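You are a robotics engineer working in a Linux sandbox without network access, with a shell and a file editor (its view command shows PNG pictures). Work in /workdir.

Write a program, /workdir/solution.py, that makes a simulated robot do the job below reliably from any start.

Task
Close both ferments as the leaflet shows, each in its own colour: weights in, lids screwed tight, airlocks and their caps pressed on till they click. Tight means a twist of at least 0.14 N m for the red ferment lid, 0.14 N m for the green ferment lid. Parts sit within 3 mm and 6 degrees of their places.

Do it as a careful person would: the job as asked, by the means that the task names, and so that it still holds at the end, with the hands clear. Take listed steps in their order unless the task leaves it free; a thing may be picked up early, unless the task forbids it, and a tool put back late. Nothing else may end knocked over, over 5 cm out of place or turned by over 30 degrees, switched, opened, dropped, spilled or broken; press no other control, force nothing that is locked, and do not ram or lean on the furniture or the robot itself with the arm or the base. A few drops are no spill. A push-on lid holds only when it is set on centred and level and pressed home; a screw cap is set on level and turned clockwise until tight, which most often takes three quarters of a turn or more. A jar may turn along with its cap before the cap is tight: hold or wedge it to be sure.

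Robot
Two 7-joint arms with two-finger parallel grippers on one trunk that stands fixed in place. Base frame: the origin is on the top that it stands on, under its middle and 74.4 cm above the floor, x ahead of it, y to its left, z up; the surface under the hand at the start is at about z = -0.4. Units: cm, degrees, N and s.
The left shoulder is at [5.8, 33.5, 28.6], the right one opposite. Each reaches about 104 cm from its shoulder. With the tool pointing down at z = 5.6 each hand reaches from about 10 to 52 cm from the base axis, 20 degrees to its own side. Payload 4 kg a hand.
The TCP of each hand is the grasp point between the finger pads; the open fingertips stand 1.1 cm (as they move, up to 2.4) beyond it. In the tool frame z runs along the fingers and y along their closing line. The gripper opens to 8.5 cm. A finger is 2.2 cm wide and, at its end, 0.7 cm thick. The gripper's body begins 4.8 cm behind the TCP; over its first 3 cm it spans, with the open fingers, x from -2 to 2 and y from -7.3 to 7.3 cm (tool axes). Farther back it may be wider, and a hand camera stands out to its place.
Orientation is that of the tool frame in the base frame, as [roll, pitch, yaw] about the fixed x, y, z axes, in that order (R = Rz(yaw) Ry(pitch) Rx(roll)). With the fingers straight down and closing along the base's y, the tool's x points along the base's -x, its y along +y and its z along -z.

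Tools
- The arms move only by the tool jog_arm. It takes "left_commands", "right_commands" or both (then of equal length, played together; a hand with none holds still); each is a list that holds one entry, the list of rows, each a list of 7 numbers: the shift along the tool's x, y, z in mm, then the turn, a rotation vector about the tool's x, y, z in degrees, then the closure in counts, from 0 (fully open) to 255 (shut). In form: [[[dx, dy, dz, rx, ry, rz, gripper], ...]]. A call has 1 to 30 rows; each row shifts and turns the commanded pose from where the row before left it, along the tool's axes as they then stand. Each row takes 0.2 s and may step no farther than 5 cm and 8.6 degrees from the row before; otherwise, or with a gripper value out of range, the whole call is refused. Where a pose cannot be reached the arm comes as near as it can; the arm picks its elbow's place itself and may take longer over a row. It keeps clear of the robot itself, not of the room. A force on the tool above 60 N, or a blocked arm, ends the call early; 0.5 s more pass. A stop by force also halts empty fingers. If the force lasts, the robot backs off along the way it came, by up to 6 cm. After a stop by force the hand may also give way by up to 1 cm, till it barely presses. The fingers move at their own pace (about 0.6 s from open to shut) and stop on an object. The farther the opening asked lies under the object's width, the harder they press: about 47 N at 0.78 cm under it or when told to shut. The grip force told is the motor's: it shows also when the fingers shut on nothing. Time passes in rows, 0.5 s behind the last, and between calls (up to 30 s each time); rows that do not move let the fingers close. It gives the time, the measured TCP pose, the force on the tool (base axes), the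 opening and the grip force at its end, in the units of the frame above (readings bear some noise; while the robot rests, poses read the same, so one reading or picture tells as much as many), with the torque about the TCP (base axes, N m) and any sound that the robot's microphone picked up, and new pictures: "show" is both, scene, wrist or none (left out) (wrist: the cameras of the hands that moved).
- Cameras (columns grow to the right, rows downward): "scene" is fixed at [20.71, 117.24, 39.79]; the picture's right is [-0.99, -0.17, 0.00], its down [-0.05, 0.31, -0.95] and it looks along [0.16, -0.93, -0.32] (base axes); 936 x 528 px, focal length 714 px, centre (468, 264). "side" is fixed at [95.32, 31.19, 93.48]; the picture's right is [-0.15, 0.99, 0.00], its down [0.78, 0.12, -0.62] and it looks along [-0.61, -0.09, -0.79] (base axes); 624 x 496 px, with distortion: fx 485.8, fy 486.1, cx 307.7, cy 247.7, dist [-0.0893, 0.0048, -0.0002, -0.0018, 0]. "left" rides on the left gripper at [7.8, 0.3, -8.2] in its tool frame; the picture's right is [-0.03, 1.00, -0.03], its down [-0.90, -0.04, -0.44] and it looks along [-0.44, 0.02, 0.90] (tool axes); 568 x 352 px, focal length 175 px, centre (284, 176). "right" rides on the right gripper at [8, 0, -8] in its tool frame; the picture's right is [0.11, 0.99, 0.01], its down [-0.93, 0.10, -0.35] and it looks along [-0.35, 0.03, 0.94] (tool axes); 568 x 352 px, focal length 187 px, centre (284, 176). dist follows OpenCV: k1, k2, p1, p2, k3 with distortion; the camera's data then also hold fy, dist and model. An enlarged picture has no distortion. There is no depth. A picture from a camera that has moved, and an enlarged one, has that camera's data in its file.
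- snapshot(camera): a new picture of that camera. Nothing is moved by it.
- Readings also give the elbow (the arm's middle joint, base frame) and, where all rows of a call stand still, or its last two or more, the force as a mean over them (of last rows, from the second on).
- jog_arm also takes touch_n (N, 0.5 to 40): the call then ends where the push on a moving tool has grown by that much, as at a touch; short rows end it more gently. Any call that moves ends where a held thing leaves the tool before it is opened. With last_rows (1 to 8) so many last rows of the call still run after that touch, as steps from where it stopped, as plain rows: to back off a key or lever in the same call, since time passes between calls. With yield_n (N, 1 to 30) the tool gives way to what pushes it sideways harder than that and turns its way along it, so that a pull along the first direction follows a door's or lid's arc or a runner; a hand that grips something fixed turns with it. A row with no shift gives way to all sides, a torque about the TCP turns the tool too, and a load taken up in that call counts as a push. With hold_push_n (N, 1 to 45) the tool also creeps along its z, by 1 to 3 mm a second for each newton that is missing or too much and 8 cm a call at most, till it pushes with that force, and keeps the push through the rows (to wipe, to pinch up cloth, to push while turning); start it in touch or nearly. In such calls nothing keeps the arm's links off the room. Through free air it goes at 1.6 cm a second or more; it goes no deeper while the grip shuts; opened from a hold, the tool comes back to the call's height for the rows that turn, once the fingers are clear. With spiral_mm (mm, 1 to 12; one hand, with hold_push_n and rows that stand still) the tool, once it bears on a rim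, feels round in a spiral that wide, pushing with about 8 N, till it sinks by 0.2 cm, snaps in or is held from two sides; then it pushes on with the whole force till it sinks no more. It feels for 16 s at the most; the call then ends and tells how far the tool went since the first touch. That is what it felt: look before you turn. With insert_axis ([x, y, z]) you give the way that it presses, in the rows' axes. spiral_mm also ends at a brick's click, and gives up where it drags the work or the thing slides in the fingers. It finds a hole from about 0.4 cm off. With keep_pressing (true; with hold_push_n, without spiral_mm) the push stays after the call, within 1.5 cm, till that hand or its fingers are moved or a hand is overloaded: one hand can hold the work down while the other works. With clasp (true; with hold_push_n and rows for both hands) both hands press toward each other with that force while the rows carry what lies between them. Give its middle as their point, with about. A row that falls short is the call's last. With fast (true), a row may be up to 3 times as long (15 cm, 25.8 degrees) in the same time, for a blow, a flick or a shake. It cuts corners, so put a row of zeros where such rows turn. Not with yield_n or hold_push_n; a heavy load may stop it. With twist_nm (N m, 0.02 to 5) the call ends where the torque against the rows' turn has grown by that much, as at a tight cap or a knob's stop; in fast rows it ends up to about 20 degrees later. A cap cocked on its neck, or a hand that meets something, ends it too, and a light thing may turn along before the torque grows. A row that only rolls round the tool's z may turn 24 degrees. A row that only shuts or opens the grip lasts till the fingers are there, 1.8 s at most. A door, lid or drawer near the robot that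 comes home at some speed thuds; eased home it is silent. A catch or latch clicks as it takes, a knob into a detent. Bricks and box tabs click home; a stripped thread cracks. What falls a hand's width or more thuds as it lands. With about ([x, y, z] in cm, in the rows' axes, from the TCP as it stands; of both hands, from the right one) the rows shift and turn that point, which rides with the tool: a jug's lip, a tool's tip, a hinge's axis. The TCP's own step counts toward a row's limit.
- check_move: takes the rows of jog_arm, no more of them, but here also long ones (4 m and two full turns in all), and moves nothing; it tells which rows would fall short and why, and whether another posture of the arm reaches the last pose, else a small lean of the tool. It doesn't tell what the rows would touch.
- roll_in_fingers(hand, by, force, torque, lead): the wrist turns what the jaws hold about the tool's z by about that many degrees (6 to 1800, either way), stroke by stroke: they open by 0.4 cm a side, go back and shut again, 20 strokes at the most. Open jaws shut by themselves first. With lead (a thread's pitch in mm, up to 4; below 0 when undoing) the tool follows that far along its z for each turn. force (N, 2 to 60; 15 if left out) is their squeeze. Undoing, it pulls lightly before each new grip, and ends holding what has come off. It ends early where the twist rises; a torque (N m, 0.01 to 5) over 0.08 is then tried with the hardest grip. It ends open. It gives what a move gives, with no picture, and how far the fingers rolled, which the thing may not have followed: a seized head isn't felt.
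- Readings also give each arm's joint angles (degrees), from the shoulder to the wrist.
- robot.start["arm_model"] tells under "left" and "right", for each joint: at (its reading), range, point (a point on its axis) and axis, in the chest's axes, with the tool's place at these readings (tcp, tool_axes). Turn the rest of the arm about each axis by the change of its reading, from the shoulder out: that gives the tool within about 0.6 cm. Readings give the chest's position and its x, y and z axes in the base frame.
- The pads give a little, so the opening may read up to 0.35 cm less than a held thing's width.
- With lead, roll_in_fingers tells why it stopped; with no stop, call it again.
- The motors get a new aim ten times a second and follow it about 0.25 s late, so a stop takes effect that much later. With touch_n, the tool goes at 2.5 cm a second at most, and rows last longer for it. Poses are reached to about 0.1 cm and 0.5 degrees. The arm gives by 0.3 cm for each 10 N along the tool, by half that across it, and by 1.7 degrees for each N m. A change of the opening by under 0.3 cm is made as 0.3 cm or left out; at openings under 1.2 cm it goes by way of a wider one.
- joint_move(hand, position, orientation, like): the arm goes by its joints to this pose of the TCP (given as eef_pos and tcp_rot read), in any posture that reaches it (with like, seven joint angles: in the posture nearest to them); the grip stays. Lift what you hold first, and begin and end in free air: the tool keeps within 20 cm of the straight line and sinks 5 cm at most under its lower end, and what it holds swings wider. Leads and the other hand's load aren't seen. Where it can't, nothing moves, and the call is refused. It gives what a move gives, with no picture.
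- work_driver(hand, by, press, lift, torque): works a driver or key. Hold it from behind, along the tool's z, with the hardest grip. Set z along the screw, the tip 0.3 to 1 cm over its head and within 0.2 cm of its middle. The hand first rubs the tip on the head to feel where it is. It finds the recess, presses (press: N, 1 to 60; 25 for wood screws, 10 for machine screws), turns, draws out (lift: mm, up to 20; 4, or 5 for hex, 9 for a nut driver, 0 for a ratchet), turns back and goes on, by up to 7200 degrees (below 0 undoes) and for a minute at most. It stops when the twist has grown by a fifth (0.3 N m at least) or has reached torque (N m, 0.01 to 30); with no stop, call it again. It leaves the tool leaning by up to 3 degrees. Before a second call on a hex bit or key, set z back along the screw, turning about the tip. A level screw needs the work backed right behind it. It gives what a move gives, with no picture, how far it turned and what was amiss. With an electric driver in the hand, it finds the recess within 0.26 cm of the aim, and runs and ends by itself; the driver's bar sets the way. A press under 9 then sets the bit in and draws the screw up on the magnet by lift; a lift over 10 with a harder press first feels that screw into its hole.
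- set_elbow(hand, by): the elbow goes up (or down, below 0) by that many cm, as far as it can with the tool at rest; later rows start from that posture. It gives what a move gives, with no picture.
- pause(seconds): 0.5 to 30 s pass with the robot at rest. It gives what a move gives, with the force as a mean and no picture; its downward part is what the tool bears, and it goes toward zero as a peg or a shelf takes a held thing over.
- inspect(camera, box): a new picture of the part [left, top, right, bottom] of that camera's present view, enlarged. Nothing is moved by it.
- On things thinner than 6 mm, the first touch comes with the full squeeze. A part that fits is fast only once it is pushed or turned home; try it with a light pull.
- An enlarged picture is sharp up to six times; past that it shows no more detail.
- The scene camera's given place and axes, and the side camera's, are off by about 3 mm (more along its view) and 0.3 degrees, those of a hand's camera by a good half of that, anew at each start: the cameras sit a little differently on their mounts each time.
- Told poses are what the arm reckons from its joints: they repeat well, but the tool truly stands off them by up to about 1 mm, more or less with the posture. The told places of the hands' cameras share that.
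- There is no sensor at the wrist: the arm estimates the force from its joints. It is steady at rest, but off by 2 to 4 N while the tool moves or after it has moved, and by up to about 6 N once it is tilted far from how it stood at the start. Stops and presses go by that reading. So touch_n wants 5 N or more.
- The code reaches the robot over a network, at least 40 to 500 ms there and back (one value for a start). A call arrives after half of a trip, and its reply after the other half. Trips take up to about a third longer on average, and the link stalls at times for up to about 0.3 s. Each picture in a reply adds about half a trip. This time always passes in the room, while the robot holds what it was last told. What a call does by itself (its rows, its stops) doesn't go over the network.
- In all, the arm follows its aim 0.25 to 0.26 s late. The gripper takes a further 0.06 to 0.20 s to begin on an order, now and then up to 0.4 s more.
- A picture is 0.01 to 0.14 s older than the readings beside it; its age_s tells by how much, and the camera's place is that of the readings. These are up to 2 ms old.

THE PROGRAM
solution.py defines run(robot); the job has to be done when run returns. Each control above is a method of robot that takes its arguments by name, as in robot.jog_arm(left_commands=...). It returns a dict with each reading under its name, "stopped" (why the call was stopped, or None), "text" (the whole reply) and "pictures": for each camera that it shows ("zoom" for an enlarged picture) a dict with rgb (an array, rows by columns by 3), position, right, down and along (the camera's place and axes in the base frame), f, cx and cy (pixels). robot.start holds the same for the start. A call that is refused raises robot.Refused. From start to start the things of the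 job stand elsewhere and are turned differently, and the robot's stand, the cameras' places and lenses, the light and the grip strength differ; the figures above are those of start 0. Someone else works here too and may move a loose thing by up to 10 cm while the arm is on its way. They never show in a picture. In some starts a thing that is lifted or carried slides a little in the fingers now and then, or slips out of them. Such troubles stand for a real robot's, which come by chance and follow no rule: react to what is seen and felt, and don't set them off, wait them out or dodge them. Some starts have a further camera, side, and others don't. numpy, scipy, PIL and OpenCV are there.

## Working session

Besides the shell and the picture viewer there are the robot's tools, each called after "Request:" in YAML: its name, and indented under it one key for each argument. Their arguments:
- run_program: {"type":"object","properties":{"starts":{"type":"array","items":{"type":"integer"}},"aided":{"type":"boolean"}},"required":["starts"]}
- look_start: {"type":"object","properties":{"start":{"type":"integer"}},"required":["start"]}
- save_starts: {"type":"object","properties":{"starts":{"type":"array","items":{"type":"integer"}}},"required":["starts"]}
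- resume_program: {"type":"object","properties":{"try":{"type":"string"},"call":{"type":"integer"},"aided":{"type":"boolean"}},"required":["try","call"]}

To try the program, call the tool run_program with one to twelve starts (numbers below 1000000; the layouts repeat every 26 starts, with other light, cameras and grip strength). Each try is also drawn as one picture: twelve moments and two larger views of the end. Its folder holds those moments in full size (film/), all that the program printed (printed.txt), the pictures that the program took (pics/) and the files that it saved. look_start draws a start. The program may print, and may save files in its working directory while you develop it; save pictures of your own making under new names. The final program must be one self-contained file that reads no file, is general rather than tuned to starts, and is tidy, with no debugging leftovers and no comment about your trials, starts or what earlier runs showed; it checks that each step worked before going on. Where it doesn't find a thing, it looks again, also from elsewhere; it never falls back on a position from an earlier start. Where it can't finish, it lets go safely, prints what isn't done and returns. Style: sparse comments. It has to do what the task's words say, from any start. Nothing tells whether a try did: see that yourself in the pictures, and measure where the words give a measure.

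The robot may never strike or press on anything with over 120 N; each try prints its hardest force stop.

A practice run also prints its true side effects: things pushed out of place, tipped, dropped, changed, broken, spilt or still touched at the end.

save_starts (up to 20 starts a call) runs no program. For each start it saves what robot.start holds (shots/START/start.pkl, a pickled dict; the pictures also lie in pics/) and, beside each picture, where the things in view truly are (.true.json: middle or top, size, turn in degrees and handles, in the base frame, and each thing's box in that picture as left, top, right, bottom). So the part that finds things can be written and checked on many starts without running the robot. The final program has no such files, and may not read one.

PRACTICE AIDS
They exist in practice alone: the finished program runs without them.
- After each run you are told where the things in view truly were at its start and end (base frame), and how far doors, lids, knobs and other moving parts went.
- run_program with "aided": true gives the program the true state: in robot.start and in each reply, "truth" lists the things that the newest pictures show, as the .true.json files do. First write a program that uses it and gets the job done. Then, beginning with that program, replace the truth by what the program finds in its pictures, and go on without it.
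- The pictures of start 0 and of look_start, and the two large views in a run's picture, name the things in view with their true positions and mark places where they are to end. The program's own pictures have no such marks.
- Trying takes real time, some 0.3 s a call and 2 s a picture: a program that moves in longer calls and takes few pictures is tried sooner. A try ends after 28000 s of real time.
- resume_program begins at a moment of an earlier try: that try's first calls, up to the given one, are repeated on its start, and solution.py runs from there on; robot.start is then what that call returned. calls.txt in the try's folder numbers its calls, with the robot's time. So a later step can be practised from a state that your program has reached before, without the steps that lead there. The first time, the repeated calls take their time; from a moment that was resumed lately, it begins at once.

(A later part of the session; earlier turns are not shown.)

```bash
cd /workdir; ls; ls src dev runs | head -120; wc -l src/*
```

```text
build.py
data
dev
ed.py
lg.sh
lib.py
mont.py
pics
py
runs
shots
solution.py
src
src_v1
start0
tl.py
tmp
dev:
base0.py
base1.py
debug.py
ds.py
e1.py
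e2.py
e3.py
e4.py
e5.py
e6.py
logx.py
meas.py
rec.py
rect.py
rect2.py
replay.py
sm.py
survey0.py
survey1.py
vis0.py

runs:
002_start0
004_start7
005_start16
005_start17
005_start6
005_start9
006_start16
007_start16
008_start1
008_start3
008_start8
009_start0
009_start11
009_start12
009_start13
009_start17
009_start19
009_start2
009_start4
009_start5
009_start6
009_start7
009_start9
010_start10
010_start14
010_start15
010_start18
010_start33
010_start37
011_start0
011_start10
012_start10
013_start10
013_start13
014_start10
015_start10
016_start10

src:
00_head.py
10_chain.py
15_shapes.py
20_view.py
25_fit.py
30_world.py
40_hand.py
50_plan.py
60_job.py
  141 src/00_head.py
  106 src/10_chain.py
  130 src/15_shapes.py
  122 src/20_view.py
  249 src/25_fit.py
  160 src/30_world.py
  143 src/40_hand.py
  213 src/50_plan.py
  435 src/60_job.py
 1699 total
```

```bash
cd /workdir; cat src/60_job.py
```

```text
# ---------------------------------------------------------------- the job

STATIONS = (((32, 53, 49), (34, 41, 0), 25), ((46, 28, 49), (35, 31, 0), 0), ((28, 7, 49), (32, 19, 0), 25))
ASIDE = np.vstack([np.zeros(3), circle(4, 0, 8), circle(8.5, 1, 8), circle(10, 6, 8)])
CARRIERS = {None: (RING, LEVEL), 'jar': (JAR_IN_RING, SIDEWAYS), 'lid': (SHAPES['lid'], LEVEL),
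            'airlock': (SHAPES['airlock'], (1, 1, 1, 0.3, 0.3, 1))}
SQUEEZE = 0.9
TIGHT = 0.14
THREAD = 450
TRIES = 6


class Job:
    def __init__(self, robot):
        self.robot, self.readings = robot, dict(robot.start)
        self.hands = [Hand(robot, self.readings, side) for side in ('left', 'right')]
        self.world = World([hand.chain.shoulder for hand in self.hands])
        self.surveys, self.lost = 0, True

    # ------------------------------------------------------------ moving about

    def other(self, hand):
        return self.hands[hand is self.hands[0]]

    def unwind(self, hand):
        """Rows let the shoulder wind up by degrees; set it back where there is room to."""
        joints = hand.read('joint angles')
        if abs(joints[2]) > 25:
            way = hand.chain.forward(np.linspace(joints, hand.posture, 7))
            if self.world.gaps(way.place(hand.cloud), [hand.part]).min() > 1.5:
                hand.swing_to(hand.pose, hand.posture)

    def travel(self, hand, goal):
        chain = hand.chain
        postures = np.vstack([chain.nearest(goal, hand.posture), chain.easiest(goal)])
        posture = postures[np.argmin(chain.strain(postures) + [0, 1])]
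        if chain.slack(posture) < 0:
            raise Setback(f'out of reach for the {hand.side} hand')
        path = route(self.world, hand, self.other(hand), goal, posture)
        for first in range(0, len(path.p) - 1, 16):
            leg = path[first:first + 17]
            if stop := hand.follow(leg):
                raise Setback(f'the {hand.side} hand was stopped on its way: {stop}')
            if not hand.pose.near(leg[-1], 0.9, 1.5):
                hand.swing_to(goal, posture)
                break
            self.unwind(hand)

    def park(self, hand):
        place = np.array([18, 72, 40]) * hand.mirror
        rest = Pose(place, frame(-UP, place - hand.chain.shoulder))
        if not hand.pose.near(rest, 3, 12):
            self.travel(hand, rest)

    def make_way_for(self, hand):
        self.park(self.other(hand))

    def ease(self, hand, goal, speed=1.5, touch=8):
        """Move gently toward the goal till something is touched; return how far it still is."""
        way = unit(goal.p - hand.pose.p)
        for _ in range(4):
            before = hand.pose.p
            if not hand.line(goal, speed, touch_n=touch) or (hand.pose.p - before) @ way < 0.1:
                break
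        return (goal.p - hand.pose.p) @ way

    # ------------------------------------------------------------ looking

    def survey(self):
        """Look over the whole bench, from a little elsewhere each time."""
        panoramas, triples = [], []
        elsewhere = min(self.surveys, 1) * 5 * direction(90, 137 * (self.surveys - 1))
        self.surveys += 1
        for hand in self.hands:
            if hand.pose.p[2] < 35:
                hand.line(Pose(at_height(hand.pose.p, 37), hand.pose.rot))
        for hand in self.hands:
            self.make_way_for(hand)
            hand.opening = OPEN
            for eye, aim, pitch in STATIONS:
                rot = frame(np.subtract(aim, eye) * hand.mirror, X) @ turn(Y, 10)
                eye = eye * hand.mirror + elsewhere
                self.travel(hand, Pose(eye - rot @ hand.mount.p, rot))
                if hand.correction is ORIGIN:
                    hand.calibrate()
                panoramas.append(hand.panorama())
                rot = rot @ turn(Y, pitch)
                triples.append([])
                for shift in (0, -7 * X, 7 * Y * hand.mirror):
                    hand.line(Pose(eye + shift - rot @ hand.mount.p, rot))
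                    triples[-1].append(hand.snapshot())
        self.world.read_furniture(panoramas)
        self.world.read_parts(panoramas)
        self.world.read_clutter(np.vstack([surface_points(triple, self.world.table) for triple in triples]))
        self.lost = False

    def watch(self, hand, shape, pose, tools, count=2, margin=1.2, without=()):
        views = []
        for tool in vantages(self.world, hand, shape, pose, tools, count, [hand.part, *without]):
            self.travel(hand, tool)
            views.append(hand.look(shape, pose, margin))
        return views

    def hunt(self, part):
        """Search the surroundings of where the part was last, and failing that the whole bench."""
        if part.pose:
            spot, rings = Pose(at_height(part.middle, self.world.table + THICK)), [(5, 37), (14, 37)]
            hand = min(self.hands, key=lambda hand: np.quantile(np.minimum(effort(hand, overlooks(hand, spot.p, rings)), 9), 0.2))
            self.make_way_for(hand)
            hand.grip(OPEN)
            views = self.watch(hand, PATCH, spot, overlooks(hand, spot.p, rings), 3, without=self.world.parts.values())
            fit = self.world.seek(part, views, spot.p[:2, None] + [-15, 15])
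            if fit and fit.match > part.shape.sure:
                part.pose, part.astray = fit.pose, False
                return
        self.survey()
        if not part.pose:
            raise Setback(f'the {part} is not in sight')

    def confirm(self, part, views):
        """Measure a loose part in close views; tell whether it is still there in the last of them."""
        shape = part.shape
        ways = [part.pose] if shape.bore else [part.pose, flipped(shape, part.pose)]
        fits = [track(shape, way, views, 0.7, 10) for way in ways]
        fit = max(fits, key=lambda fit: fit.match - 0.1 * (fit.pose.axis[2] < -0.2))
        fit = refine(shape, fit.pose, views, start=0.1)
        newest = refine(shape, fit.pose, views[-1:], FIXED, start=0.05)
        if min(fit.match, 1.3 * newest.match) < shape.sure or tint_of(shape, fit.pose, part.colour, views) < 0.15:
            return False
        pose = fit.pose
        if shape.bore and abs(pose.axis[2]) >= 0.5:
            mouth_up = pose if pose.axis[2] < 0 else flipped(shape, pose)
            pose = mouth_up if openness(shape, mouth_up, views) > 0.12 else flipped(shape, mouth_up)
        if angle(pose.axis, UP) < (1.5 if part.kind == 'airlock' else 7):
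            pose = refine(shape, Pose(pose.at(shape.height / 2) - shape.height / 2 * UP), views, LEVEL, start=0.1).pose
        part.pose = pose
        return True

    def find_closed_end(self, hand, part):
        """Look at both ends of a lying cup, and turn its pose round if need be."""
        ends, scores = [part.pose, flipped(part.shape, part.pose)], []
        for end in ends:
            tools = overlooks(hand, part.middle - 13 * end.axis, [(2, 16), (5, 20)])
            views = self.watch(hand, part.shape, end, tools, 1, without=[part])
            scores.append(openness(part.shape, track(part.shape, end, views, 0.5, 6).pose, views))
        part.pose = ends[np.argmax(scores)]

    def check_load(self, hand):
        """Measure how the part lies in the fingers, which leave it free only to slide and to pitch."""
        shape, tool = hand.part.shape, hand.pose
        view = hand.look(shape, hand.load, with_load=False)
        pitches, steps = np.arange(-24, 25, 3), np.linspace(-1.2, 1.2, 17)
        poses, shifts = tool @ Pose(np.zeros(3), turn(Y, pitches)) @ hand.held, grid(steps, [0], steps) @ tool.rot.T
        score = rank(shape, poses, shifts, [view], 0.06) - 0.003 * np.abs(pitches)[:, None] - 0.06 * norm(shifts)
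        i, j = np.unravel_index(score.argmax(), score.shape)
        fits = [refine(shape, pose, [view], loose, tool, 0.12)
                for pose, loose in ((hand.load, GRIPPED), (hand.load, SLID), (poses[i].shifted(shifts[j]), SLID))]
        fit = fits[np.argmax([fit.match for fit in fits] - np.array([0, 0.03, 0.06]))]
        if fit.match < 0.6 * shape.sure:
            raise Setback(f'the {hand.part} has slid in the fingers')
        hand.held = tool.inverse() @ fit.pose

    def check_carrier(self, hand, part, hover):
        """Measure what the part goes onto, with the arm that brings it."""
        world, carrier = self.world, self.world.carrier(part)
        shape, loose = CARRIERS[SEATS[part.kind][0]]
        pose = carrier.pose if carrier else world.ring(part.ferment)
        views = self.watch(hand, shape, pose, hover.shifted(ASIDE), without=world.stack(part))
        rough = track(shape, pose, views, 0.6, 0).pose.at(shape.height / 2) - pose.at(shape.height / 2)
        fit = refine(shape, pose.shifted(rough * loose[:3]), views, loose, start=0.12)
        if fit.match < shape.sure:
            raise Lost(f'the place for the {part} is not where it was')
        shift = fit.pose.p - pose.p
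        for other in world.stack(part):
            other.pose = fit.pose if other is carrier else other.pose.shifted(shift)
        if not carrier:
            world.stand = world.stand.shifted(shift)

    def check_seated(self, hand, part, tolerance):
        """Look whether the part sits in its place."""
        shape, seat = part.shape, self.world.seat(part)
        hand.grip(OPEN)
        tools = overlooks(hand, seat.at(shape.height), [(3.5, 15), (5, 22)])
        views = self.watch(hand, shape, seat, tools, without=[part, *self.world.stack(part)])
        fit = refine(shape, seat, views, SIDEWAYS)
        part.pose = fit.pose
        return fit.match > 0.6 * shape.sure and norm(fit.pose.p - seat.p) < tolerance

    # ------------------------------------------------------------ taking and setting down

    def approach(self, part):
        """Get a hand over the part, looking closely, till plan and sight agree."""
        pick, views = choose_pick(self.world, self.hands, part), []
        hand = pick.hand
        self.make_way_for(hand)
        hand.opening = OPEN
        if part.shape.bore and abs(part.pose.axis[2]) < 0.5:
            self.find_closed_end(hand, part)
            pick = choose_pick(self.world, [hand], part)
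        for count in (3 if part.kind == 'jar' else 2, 1, 1):
            views = views[-2:] + self.watch(hand, part.shape, part.pose, pick.hover.shifted(ASIDE), count, 1.5, [part])
            if not self.confirm(part, views):
                part.false_places.append(part.middle)
                raise Setback(f'the {part} is not where it was')
            pick = choose_pick(self.world, [hand], part)
            if hand.pose.near(pick.hover, 12, 35):
                break
        self.travel(hand, pick.hover)
        return pick

    def take(self, part):
        pick = self.approach(part)
        hand, grasp, shape = pick.hand, pick.grasp, part.shape
        hand.opening = pick.opening
        above = pick.tool.advanced(-max(reach(pick.opening) - grasp.held.place(shape.cloud)[:, 2].min() + 0.8, 2))
        hand.line(above, 8)
        hand.trim(above)
        last = refine(shape, part.pose, [hand.look(shape, part.pose)], (0.1, 0.1, 0.02, 0.1, 0.1, 0.1), Pose(part.middle), 0.1)
        if last.match < 0.6 * shape.sure:
            raise Setback(f'the {part} has moved')
        if self.ease(hand, pick.tool, 2.5) > 0.35:
            raise Setback(f'the fingers met something beside the {part}')
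        hand.grip(grasp.width - SQUEEZE)
        if not -0.5 < hand.width - grasp.width < 0.3:
            raise Setback(f'the fingers did not close on the {part}')
        hand.part, hand.held = part, grasp.held
        hand.line(hand.pose.shifted(5 * UP), 6)
        return pick

    def let_go(self, hand, slack=1.4, clear=3.0):
        """Open the fingers and draw them back clear of the part."""
        back = reach(hand.width) - hand.held.place(hand.part.shape.cloud)[:, 2].min()
        hand.release(hand.width + slack)
        hand.line(hand.pose.advanced(-back - clear), 6)

    def set_down(self, hand):
        part = hand.part
        with contextlib.suppress(Setback):
            self.check_load(hand)
        _, tool, rest = resting_place(self.world, hand, part, hand.held, hand.width)
        if tool is None:
            raise Setback(f'no room to set the {part} down')
        self.travel(hand, tool.shifted(5 * UP))
        hand.line(tool.shifted(UP), 6)
        self.ease(hand, tool.shifted(-0.5 * UP), 1, 6)
        self.let_go(hand, 2.4)
        part.pose = rest

    # ------------------------------------------------------------ fitting

    def line_up(self, hand):
        """Bring the held part just over its seat; return the tool's pose with the part let in."""
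        world, part = self.world, hand.part
        goal = goal_of(world, part, hand.held, hand.width)
        cost, tool = placings(world, hand, part, hand.held, hand.width, goal.spun(YAWS), part.entry + 5)
        rise = part.entry - (goal.p - world.seat(part).p) @ goal.axis
        self.check_carrier(hand, part, tool.shifted((rise + 4) * UP))
        for gap in (2.5, 0.7):
            goal = goal_of(world, part, hand.held, hand.width)
            tool = Pose(goal.p, swing(hand.load.axis, goal.axis) @ hand.load.rot) @ hand.held.inverse()
            hand.line(tool.shifted((rise + gap) * goal.axis), 8)
            if gap > 1:
                self.check_load(hand)
        hand.trim(tool.shifted((rise + gap) * goal.axis))
        return tool

    def shortfall(self, hand):
        seat = self.world.seat(hand.part)
        return (hand.load.p - seat.p) @ seat.axis

    def lower_in(self, hand, tool):
        part = hand.part
        over = 0 if part.kind == 'bell' else 0.1
        if self.ease(hand, tool.shifted(-over * UP), 1.2) > over + 0.35:
            return False
        if part.kind != 'jar':
            hand.trim(Pose(at_height(tool.p, hand.pose.p[2] + over), tool.rot))
        self.let_go(hand, 0.55 if part.kind == 'weight' else 1.4)
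        if not self.check_seated(hand, part, 0.45):
            raise Setback(f'the {part} does not sit in its place')
        return True

    def bear_on(self, hand, part, yaws=YAWS):
        """Set the fingertips on top of a seated part."""
        opening, top = {'lid': 4.0, 'airlock': 2.4, 'cap': 1.6}[part.kind], self.world.seat(part).at(part.shape.height)
        tools = Pose(top + reach(opening) * UP, frame(-UP, hand.pose.rot[:, 0] + 0.01 * X)).spun(yaws)
        tool = tools[effort(hand, tools).argmin()]
        hand.opening = opening
        self.travel(hand, tool.advanced(-3))
        hand.trim(tool.advanced(-0.9))
        self.ease(hand, tool.advanced(0.5), 1)
        return hand.pose.p[2] - tool.p[2]

    def lift_off(self, hand):
        clear = hand.pose.advanced(-4.5)
        if hand.line(clear, 8):
            hand.line(clear, 8)

    def wind_back(self, hand, tool, degrees):
        """The tool's pose turned back, so that the wrist has room for so many degrees."""
        return tool.spun(min(160 - degrees - hand.read('joint angles')[6], 0))

    def wind(self, hand, lid, degrees):
        """Turn the lid clockwise by its rim, stroke by stroke, pressing it on its thread."""
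        grasp = GRASPS['lid'][0]
        while degrees > 0:
            if not hand.part:
                back = np.clip(160 - min(degrees, 300) - hand.read('joint angles')[6], -300, 0)
                tool = Pose(lid.pose.p + grasp.held.p[2] * UP, frame(-UP, hand.pose.rot[:, 0])).spun(back)
                hand.opening = grasp.width + 1.4
                hand.jog([[0, 0, 0, 0, 0, back / 15]] * 15)
                hand.line(tool, 6)
                hand.trim(tool)
                hand.grip(grasp.width - SQUEEZE)
                hand.part, hand.held = lid, grasp.held
            stroke, axis = np.clip(165 - hand.read('joint angles')[6], 1, degrees), Pose(hand.load.p)
            hand.follow(axis.spun(-np.linspace(0, stroke, int(stroke / 8) + 2)) @ axis.inverse() @ hand.pose, hold_push_n=13)
            degrees -= stroke
            self.let_go(hand, clear=0.5)

    def tighten(self, hand, lid):
        """Wedge the jar in its ring by bearing on the lid while turning it; return the twist and its height."""
        def twist(**options):
            hand.jog([[0, 0, 0, 0, 0, 3]] * 4, **options)
            return hand.read('moment')[2]

        back = min(45 - hand.read('joint angles')[6], 0)
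        hand.jog([[0, 0, -2, 0, 0, back / 8]] * 8)
        idle = np.mean([twist() for _ in range(3)])
        height = self.bear_on(hand, lid, np.zeros(1))
        torque = np.mean([twist(hold_push_n=35, keep_pressing=True) for _ in range(4)]) - idle
        self.lift_off(hand)
        return torque, height

    def screw_on(self, hand, tool):
        lid = hand.part
        self.ease(hand, tool, 0.8)
        if self.shortfall(hand) > lid.entry - 0.3:
            return False
        for degrees in (THREAD + 15, 90, THREAD):
            self.wind(hand, lid, degrees)
            torque, height = self.tighten(hand, lid)
            if torque > 1.4 * TIGHT and height < 0.3:
                return True
        lid.tries = TRIES
        raise Setback(f'the {lid} does not come tight')

    def press_on(self, hand, tool):
        part, hand.clicked = hand.part, False
        self.ease(hand, tool, 0.8)
        if self.shortfall(hand) > part.entry - 0.25 and not hand.clicked:
            return False
        way = (-self.world.seat(part).axis @ hand.pose.rot).tolist()
        for force in (15, 24):
            if not hand.clicked:
                hand.jog(np.zeros((6, 6)), hold_push_n=force, insert_axis=way)
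        self.let_go(hand)
        if not hand.clicked:
            self.bear_on(hand, part)
            for force in (32, 45, 45):
                if not hand.clicked:
                    hand.jog(np.zeros((8, 6)), hold_push_n=force)
            self.lift_off(hand)
        if not hand.clicked:
            raise Setback(f'the {part} does not click')
        return True

    def fit(self, part):
        for _ in range(4):
            pick = self.take(part)
            if pick.rest is None:
                break
            self.set_down(pick.hand)
        else:
            raise Setback(f'the {part} does not come to lie so that it can be fitted')
        hand = pick.hand
        join = {'lid': self.screw_on, 'airlock': self.press_on, 'cap': self.press_on}.get(part.kind, self.lower_in)
        for _ in range(3):
            if join(hand, self.line_up(hand)):
                part.pose, part.fitted = self.world.seat(part), True
                return
            hand.line(hand.pose.shifted((part.entry + 2) * UP), 5)
        raise Setback(f'the {part} does not go in')

    # ------------------------------------------------------------ the whole

    def free(self, hand):
        """Put down whatever the hand holds, and get it clear."""
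        if hand.part:
            with contextlib.suppress(Setback, self.robot.Refused):
                self.set_down(hand)
        if hand.part:
            with contextlib.suppress(Dropped):
                self.ease(hand, hand.pose.shifted((self.world.table - hand.pose.p[2]) * UP), 2)
            hand.release(hand.width + 1.4)
        if hand.pose.p[2] < self.world.table + 26:
            hand.grip(hand.width + 0.6)
            hand.line(hand.pose.advanced(-5), 8)

    def attempt(self, part):
        part.tries += 1
        after_survey = self.lost
        try:
            if self.lost:
                self.survey()
            if part.astray or not part.pose:
                self.hunt(part)
            self.fit(part)
        except (Setback, self.robot.Refused) as setback:
            print(f'Setback: {setback}.')
            for hand in self.hands:
                self.free(hand)
            part.astray = bool(part.pose) and norm(part.pose.p - self.world.seat(part).p) > 1
            if isinstance(setback, Lost):
                self.lost = True
                if after_survey and part.kind == 'weight':
                    self.world.carrier(part).fitted = False

    def next_part(self):
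        undone = [part for part in self.world.parts.values() if not part.fitted]
        given_up = {part.ferment for part in undone if part.tries >= TRIES}
        return next((part for part in undone if part.ferment not in given_up), None)

    def run(self):
        while part := self.next_part():
            self.attempt(part)
        for hand in self.hands:
            with contextlib.suppress(Setback, self.robot.Refused):
                self.park(hand)
        undone = [str(part) for part in self.world.parts.values() if not part.fitted]
        print(f"Not done: {', '.join(undone)}." if undone else 'Both ferments are closed.')


def run(robot):
    Job(robot).run()
```

```bash
cd /workdir; cat src/00_head.py src/10_chain.py src/15_shapes.py
```

```text
"""Close two small ferments: jars into the stand, then weights, lids, airlocks, bells and caps.

Every part is a body of revolution, found by fitting its outline in the hand cameras.
Lengths are in cm and angles in degrees. A part's pose is its foot (the middle of its
underside) and its axis (which points up once it is fitted).
"""
import contextlib
import functools
import itertools
import re
from dataclasses import dataclass, field

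import cv2
import numpy as np
from scipy import ndimage
from scipy.spatial.transform import Rotation

X, Y, UP = np.eye(3)


class Setback(Exception):
    """A step did not work; it may be tried again after a new look."""


class Dropped(Setback):
    """The held part has left the fingers."""


class Lost(Setback):
    """The stand, or what is on it, is not where it was."""


def norm(v):
    return np.linalg.norm(v, axis=-1)


def unit(v):
    v = np.asarray(v, float)
    return v / np.maximum(norm(v), 1e-9)[..., None]


def dot(a, b):
    return np.einsum('...i,...i->...', a, b)


def angle(a, b):
    return np.degrees(np.arccos(np.clip(dot(unit(a), unit(b)), -1, 1)))


def turn(axis, degrees):
    return Rotation.from_rotvec(unit(axis) * np.radians(degrees)[..., None]).as_matrix()


def direction(tilt, azimuth):
    """Unit vectors that lean by tilt from the vertical toward azimuth."""
    t, a = np.broadcast_arrays(np.radians(tilt), np.radians(azimuth))
    return np.stack([np.sin(t) * np.cos(a), np.sin(t) * np.sin(a), np.cos(t)], -1)


def bearing(v):
    return np.degrees(np.arctan2(v[..., 1], v[..., 0]))


def wrap(degrees):
    return (degrees + 180) % 360 - 180


def frame(z, x):
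    """Axes (as columns) with this z, and with x as near to the given one as can be."""
    z = unit(z)
    y = unit(np.cross(z, x))
    return np.stack(np.broadcast_arrays(np.cross(y, z), y, z), -1)


def any_frame(z):
    return frame(z, X if abs(z[2]) > 0.7 else UP)


def swing(a, b):
    """The least rotation that takes direction a to b."""
    return turn(np.cross(a, b), angle(a, b))


def at_height(point, z):
    return np.array([point[0], point[1], z])


def grid(*axes):
    return np.stack(np.meshgrid(*axes, indexing='ij'), -1).reshape(-1, len(axes)).astype(float)


def circle(radius, height=0.0, count=16):
    return radius * direction(90, np.arange(count) * 360 / count) + height * UP


@dataclass
class Pose:
    """A place and axes (as columns); both may carry leading batch dimensions."""
    p: np.ndarray
    rot: np.ndarray = field(default_factory=lambda: np.eye(3))

    def __post_init__(self):
        batch = np.broadcast_shapes(self.p.shape[:-1], self.rot.shape[:-2])
        self.p, self.rot = np.broadcast_to(self.p, batch + (3,)), np.broadcast_to(self.rot, batch + (3, 3))

    @property
    def axis(self):
        return self.rot[..., 2]

    def at(self, height):
        return self.p + height * self.axis

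    def shifted(self, by):
        return Pose(self.p + by, self.rot)

    def advanced(self, by):
        return Pose(self.at(by), self.rot)

    def spun(self, degrees):
        return Pose(self.p, self.rot @ turn(UP, degrees))

    def place(self, points):
        return self.p[..., None, :] + points @ self.rot.swapaxes(-1, -2)

    def inverse(self):
        rot = self.rot.swapaxes(-1, -2)
        return Pose(-dot(rot, self.p[..., None, :]), rot)

    def near(self, other, distance, degrees):
        spin = Rotation.from_matrix(self.rot.T @ other.rot).magnitude()
        return norm(self.p - other.p) < distance and np.degrees(spin) < degrees

    def __matmul__(self, other):
        return Pose(self.p + dot(self.rot, other.p[..., None, :]), self.rot @ other.rot)

    def __getitem__(self, index):
        return Pose(self.p[index], self.rot[index])


ORIGIN = Pose(np.zeros(3))
DOWN = frame(-UP, X)
# ---------------------------------------------------------------- arm and gripper geometry

class Chain:
    """Kinematics of one arm. Postures are planned with the elbow straight up."""

    def __init__(self, model, chest, chest_axes):
        axes = np.array(chest_axes)
        self.limits = np.array(model['range'])
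        self.points = np.array(model['point']) @ axes + chest
        self.axes = unit(np.array(model['axis']) @ axes)
        self.tcp = np.array(model['tcp']) @ axes + chest
        self.rot = (np.array(model['tool_axes']) @ axes).T
        upright = self._forward(-np.array([model['at']]))
        self.points, self.axes, self.tcp, self.rot = (item[0] for item in upright)
        self.signs = np.sign(self.axes.sum(1))
        self.shoulder = at_height(self.points[0], self.points[1, 2])
        self.upper, self.fore = np.diff(self.points[[1, 3, 5], 2])
        self.offset = self.points[5, 1] - self.points[0, 1]
        self.wrist = self.rot.T @ (self.points[5] - self.tcp)

    def _forward(self, q):
        rot, shift = np.tile(np.eye(3), (len(q), 1, 1)), np.zeros((len(q), 3))
        points, axes = [], []
        for point, axis, degrees in zip(self.points, self.axes, q.T):
            points.append(rot @ point + shift)
            axes.append(rot @ axis)
            rot = rot @ turn(axis, degrees)
            shift = points[-1] - rot @ point
        return np.stack(points, 1), np.stack(axes, 1), rot @ self.tcp + shift, rot @ self.rot

    def forward(self, q):
        return Pose(*self._forward(q)[2:])

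    def spine(self, q):
        """Points along the middle of the arm, from the shoulder to the TCP."""
        points, _, tcp, _ = self._forward(q)
        knots = [points[:, 1], points[:, 3], points[:, 5], tcp]
        return np.concatenate([np.linspace(a, b, 8, axis=1) for a, b in itertools.pairwise(knots)], 1)

    def solve(self, poses):
        """Both wrist solutions for each pose, shaped (n, 2, 7)."""
        p, rot = poses.p.reshape(-1, 3), poses.rot.reshape(-1, 3, 3)
        wrist = p + rot @ self.wrist - self.shoulder
        out = np.sqrt(np.maximum(norm(wrist[:, :2]) ** 2 - self.offset ** 2, 1))
        azimuth = bearing(wrist) - np.degrees(np.arctan2(self.offset, out))
        span = out ** 2 + wrist[:, 2] ** 2 - self.upper ** 2 - self.fore ** 2
        elbow = np.arccos(np.clip(span / (2 * self.upper * self.fore), -1, 1))
        inner = np.arctan2(self.fore * np.sin(elbow), self.upper + self.fore * np.cos(elbow))
        lean, elbow = np.degrees(np.arctan2(out, wrist[:, 2]) - inner), np.degrees(elbow)
        rest = (turn(UP, azimuth) @ turn(Y, lean + elbow)).swapaxes(1, 2) @ rot @ self.rot.T
        roll, bend = bearing(rest[:, :, 2]), angle(rest[:, :, 2], UP)
        spin = bearing(rest[:, 2] * [-1, 1, 1])
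        q = np.stack([azimuth, lean, 0 * lean, elbow, roll, bend, spin], -1)
        flipped = q * [1, 1, 1, 1, 1, -1, 1] + [0, 0, 0, 0, 180, 0, 180]
        return wrap(np.stack([q, flipped], 1) * self.signs)

    def nearest(self, poses, like):
        """The postures that continue from `like`; they may lie beyond the joints' ends."""
        like = np.atleast_2d(like)[:, None]
        change = wrap(self.solve(poses) - like)
        best = np.abs(change).sum(-1).argmin(1)
        return (like + change)[np.arange(len(best)), best]

    def easiest(self, poses):
        both = self.solve(poses)
        return both[np.arange(len(both)), self.strain(both).argmin(1)]

    def slack(self, q):
        """Degrees left to the nearest end of a joint; a stretched elbow counts as an end."""
        low = self.limits[:, 0] + [0, 0, 0, 18, 0, 0, 0]
        return np.minimum(q - low, self.limits[:, 1] - q).min(-1)

    def strain(self, q):
        """How awkward the postures are; infinite where they can't be taken."""
        slack = self.slack(q)
        cost = (q[..., 6] / 170) ** 4 + (q[..., 4] / 110) ** 2 + np.maximum(0, 1 - slack / 12) ** 2
        cost = cost + 0.6 * np.maximum(0, 1 - np.abs(q[..., 5]) / 20) + 0.3 * (q[..., 5] < 0)
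        return np.where(slack > 2, cost, np.inf)


OPEN = 8.5


def reach(width):
    """How far the fingertips stand beyond the TCP at this opening."""
    return np.sqrt(5.715 ** 2 - (width / 2 - 0.6) ** 2) - 3.315


def tool_blocks(width):
    """The gripper and wrist as convex clouds of points in the tool frame, the two pads first."""
    inner, tip = width / 2, reach(width)
    pad = np.vstack([grid([-1.1, 0, 1.1], [inner, inner + 0.72], tip - np.array([0.35, 1.2, 2.4, 3.7])),
                     grid([-0.8, 0, 0.8], [inner, inner + 0.72], [tip])])
    back = grid([-0.75, 0.75], [inner + 0.7, inner + 1.35], tip - np.array([0.7, 2.0, 3.7]))
    knuckle = np.vstack([grid([-1.9, 0, 1.9], [inner + 0.1, inner + 1.4], [tip - 3.9, tip - 5.2]),
                         grid([-1.4, 1.4], [inner + 3.2], [tip - 4.6, tip - 5.8])])
    link = np.vstack([knuckle[-4:], grid([-1.4, 1.4], [6.3 + 0.15 * inner], [-6.2 - 0.6 * inner, -9]),
                      grid([-1.9, 1.9], [inner + 0.1], [tip - 4.6]), grid([-1.9, 1.9], [1.0], [-8])])
    blocks = [block * [1, side, 1] for block in (pad, back, knuckle, link) for side in (1, -1)]
    blocks.append(np.vstack([grid([-1.7, 0, 1.7], [-2, 0, 2], [-4.8]), grid([-1.7, 1.7], [-4.2, 4.2], [-8])]))
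    blocks.append(np.vstack([circle(4.0, z, 10) for z in (-10, -13, -19, -23)]))
    blocks.append(np.vstack([circle(5.0, z, 10) for z in (-27, -31, -35)]))
    blocks.append(grid([6.4, 9.9], [-1.9, 1.9], [-8.0, -11.5]))
    blocks.append(grid([-5.8], [-1.9, 1.9], [-8.1, -11.9]))
    blocks.append(circle(8.2, -14.5, 14))
    return blocks
# ---------------------------------------------------------------- the parts' shapes

class Round:
    """A body of revolution.

    body, core (which shows the colour) and opaque are cylinders (radius, low, high);
    rings (radius, height) are the circles that show as edges; sure is the share of its outline
    that has to be found for it to count as seen. A cup, whose ends have the same outline, has a bore.
    """

    def __init__(self, body, rings=((1, 0),), core=None, opaque=None, sure=0.55, bore=None):
        self.body, self.core, self.sure, self.bore = np.array(body), core or body[0], sure, bore
        self.flip = self.core[1] + self.core[2]
        self.opaque = np.array(opaque or body) + [-0.1, 0.1, -0.15]
        self.radius, self.height = self.body[:, 0].max(), self.body[:, 2].max()
        circles = [circle(r, h, int(12 + 8 * r)) for r, h in rings]
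        self.ring_points = np.vstack(circles)
        self.ring_steps = np.vstack([np.cross(UP, c) * 2 * np.pi / len(c) for c in circles])
        walls = []
        for r, low, high in body:
            heights, step = np.linspace(low, high, int(2 + 1.3 * (high - low)), endpoint=False, retstep=True)
            walls += [(r, side, h + step / 2, step) for h in heights for side in (1, -1)]
        self.walls = np.array(walls)
        self.cloud = np.vstack([circle(r, h, 12) for r, low, high in body
                                for h in np.linspace(low, high, int(2 + (high - low) / 2))])
        r, low, high = self.core
        self.inside = np.vstack([circle(0.7 * r, low + share * (high - low), 5) for share in (0.1, 0.5, 0.9)])

    def hides(self, points, eye, cylinders=None):
        """Whether the body lies between these points and the eye, all in its own frame."""
        ray = eye - points + 1e-6
        hidden = False
        for r, low, high in self.opaque if cylinders is None else cylinders:
            a, b = (low - points[..., 2]) / ray[..., 2], (high - points[..., 2]) / ray[..., 2]
            first, last = np.maximum(np.minimum(a, b), 0), np.minimum(np.maximum(a, b), 1)
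            t = np.clip(-dot(points[..., :2], ray[..., :2]) / dot(ray[..., :2], ray[..., :2]), first, last)
            hidden = hidden | (last > first) & (norm(points[..., :2] + t[..., None] * ray[..., :2]) < r)
        return hidden

    def outline(self, pose, eye):
        """Points on the edges, the step along the edge at each, and which of them face the eye."""
        facing = Pose(pose.p, frame(pose.axis, eye - pose.p))
        eye = facing.inverse().place(eye[None])
        r, side, h, step = self.walls.T
        cos = np.minimum(r / eye[..., 0], 1)
        wall = np.stack(np.broadcast_arrays(r * cos, side * r * np.sqrt(1 - cos ** 2), h), -1)
        rings = np.broadcast_to(self.ring_points, wall.shape[:-2] + self.ring_points.shape)
        points = np.concatenate([rings, wall], -2)
        steps = np.vstack([self.ring_steps, np.outer(step, UP)])
        return facing.place(points), steps @ facing.rot.swapaxes(-1, -2), ~self.hides(points, eye)

    def distance(self, points):
        """Signed distance of points in the body's frame."""
        radial, nearest = norm(points[..., :2]), np.inf
        for r, low, high in self.body:
            out, over = radial - r, np.abs(points[..., 2] - (low + high) / 2) - (high - low) / 2
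            gap = np.hypot(np.maximum(out, 0), np.maximum(over, 0)) + np.minimum(np.maximum(out, over), 0)
            nearest = np.minimum(nearest, gap)
        return nearest

    def underside(self, axis):
        """How far the lowest point lies below the foot."""
        rise = axis[..., 2, None]
        r, low, high = self.body.T
        return (r * np.sqrt(np.maximum(1 - rise ** 2, 0)) - np.minimum(low * rise, high * rise)).max(-1)


class Wire:
    """Straight edges, each given by its two ends."""

    def __init__(self, lines, spacing=1.0):
        lines = [np.linspace(a, b, 2 + int(norm(np.subtract(b, a)) / spacing)) for a, b in lines]
        self.steps = np.vstack([np.diff(line, axis=0) for line in lines])
        self.points = np.vstack([line[1:] for line in lines]) - self.steps / 2

    def outline(self, pose, eye):
        return pose.place(self.points), self.steps @ pose.rot.swapaxes(-1, -2), np.ones(len(self.points), bool)


class Slab(Wire):
    """A flat block with sockets (x, y, shape) standing on it."""

    def __init__(self, length, width, sockets):
        self.half = np.array([length, width, THICK]) / 2
        self.sockets = [(Pose(np.array([x, y, THICK])), shape) for x, y, shape in sockets]
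        corners = np.array([[1, 1, 2], [-1, 1, 2], [-1, -1, 2], [1, -1, 2], [1, 1, 2]])
        self.cloud = corners * self.half
        self.inside = grid([-0.8, -0.3, 0.3, 0.8], [-0.8, 0, 0.8], [2]) * self.half
        super().__init__(itertools.pairwise(corners * (self.half - 0.04)))

    def outline(self, pose, eye):
        pieces = [super().outline(pose, eye)] + [shape.outline(pose @ place, eye) for place, shape in self.sockets]
        return tuple(np.concatenate(column) for column in zip(*pieces))

    def distance(self, points):
        out = np.abs(points - self.half * UP) - self.half
        nearest = norm(np.maximum(out, 0)) + np.minimum(out.max(-1), 0)
        for place, shape in self.sockets:
            nearest = np.minimum(nearest, shape.distance(points - place.p))
        return nearest


PADS = Wire([np.multiply(line, [1, side, 1]) for side in (1, -1) for line in (
    [(-1.108, 4.307, -2.0), (-1.108, 4.307, 0.3)], [(-0.5, 4.307, 1.224), (0.5, 4.307, 1.224)],
    [(0.97, 4.45, 1.075), (0.97, 4.85, 1.075)], [(1.1, 4.979, -0.2), (1.1, 4.979, 0.5)])], 0.1)
THICK = 1.2
RING = Round([(4.1, 0, 2.1)], [(4.08, 2.1), (3.3, 2.1), (4.1, 0)])
HOLDER = Round([(1.1, 0, 1.2)], [(1.1, 1.2), (0.55, 1.2), (1.1, 0)])
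STAND = Slab(22.4, 11, [(-5.6, 0.4, RING), (5.6, 0.4, RING)])
RING_MIDDLE = np.array([[0, 0.4, 0]])
LABEL = grid(np.linspace(-2.9, 2.9, 20), [-5.6, -5.2, -4.8], [0])
BOARD = Slab(25, 18, [(-0.54, 4.7, HOLDER)])
JAR_IN_RING = Round([(4.1, 0, 2.1), (3.0, 2.1, 9.5), (2.64, 10.0, 11.5)],
                    [(4.08, 2.1), (4.1, 0), (2.64, 11.5), (2.38, 11.5), (2.7, 7.84)],
                    opaque=[(4.1, 0, 2.1), (3.0, 0, 7.8)], sure=0.35)
PATCH = Round([(12, 0, 3)], [(3, 0), (9, 0)])
SHAPES = {
    'jar': Round([(3.0, 0, 9.5), (2.64, 10.0, 11.5)],
                 [(2.64, 11.5), (2.38, 11.5), (2.7, 7.84), (1.67, 7.58), (2.97, 0.1)],
                 core=(2.2, 1, 7.5), opaque=[(2.7, 0.1, 7.6)], sure=0.33),
    'weight': Round([(2.15, 0, 1.2), (0.69, 1.2, 2.8)],
                    [(2.12, 1.07), (2.09, 0.13), (0.68, 2.69), (0.69, 1.28)]),
    'lid': Round([(3.05, 0, 1.6), (0.9, 1.6, 2.0)],
                 [(3.03, 1.58), (3.05, 0), (2.75, 0), (0.9, 1.97), (0.9, 1.6)]),
    'airlock': Round([(0.45, 0, 2.9), (1.6, 2.9, 8.5)],
                     [(1.6, 8.5), (1.43, 8.5), (1.6, 2.9), (1.62, 5.0), (1.62, 5.6), (0.73, 1.3), (0.3, 0)],
                     core=(1.6, 2.9, 8.5), sure=0.45),
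    'bell': Round([(1.05, 0, 3.8)], [(1.04, 3.76), (1.05, 0.01), (0.88, 0)], bore=0.9),
    'cap': Round([(1.91, 0, 1.3)], [(1.85, 1.27), (1.92, 0.97), (1.92, 0), (1.66, 0)], bore=1.65),
}
```

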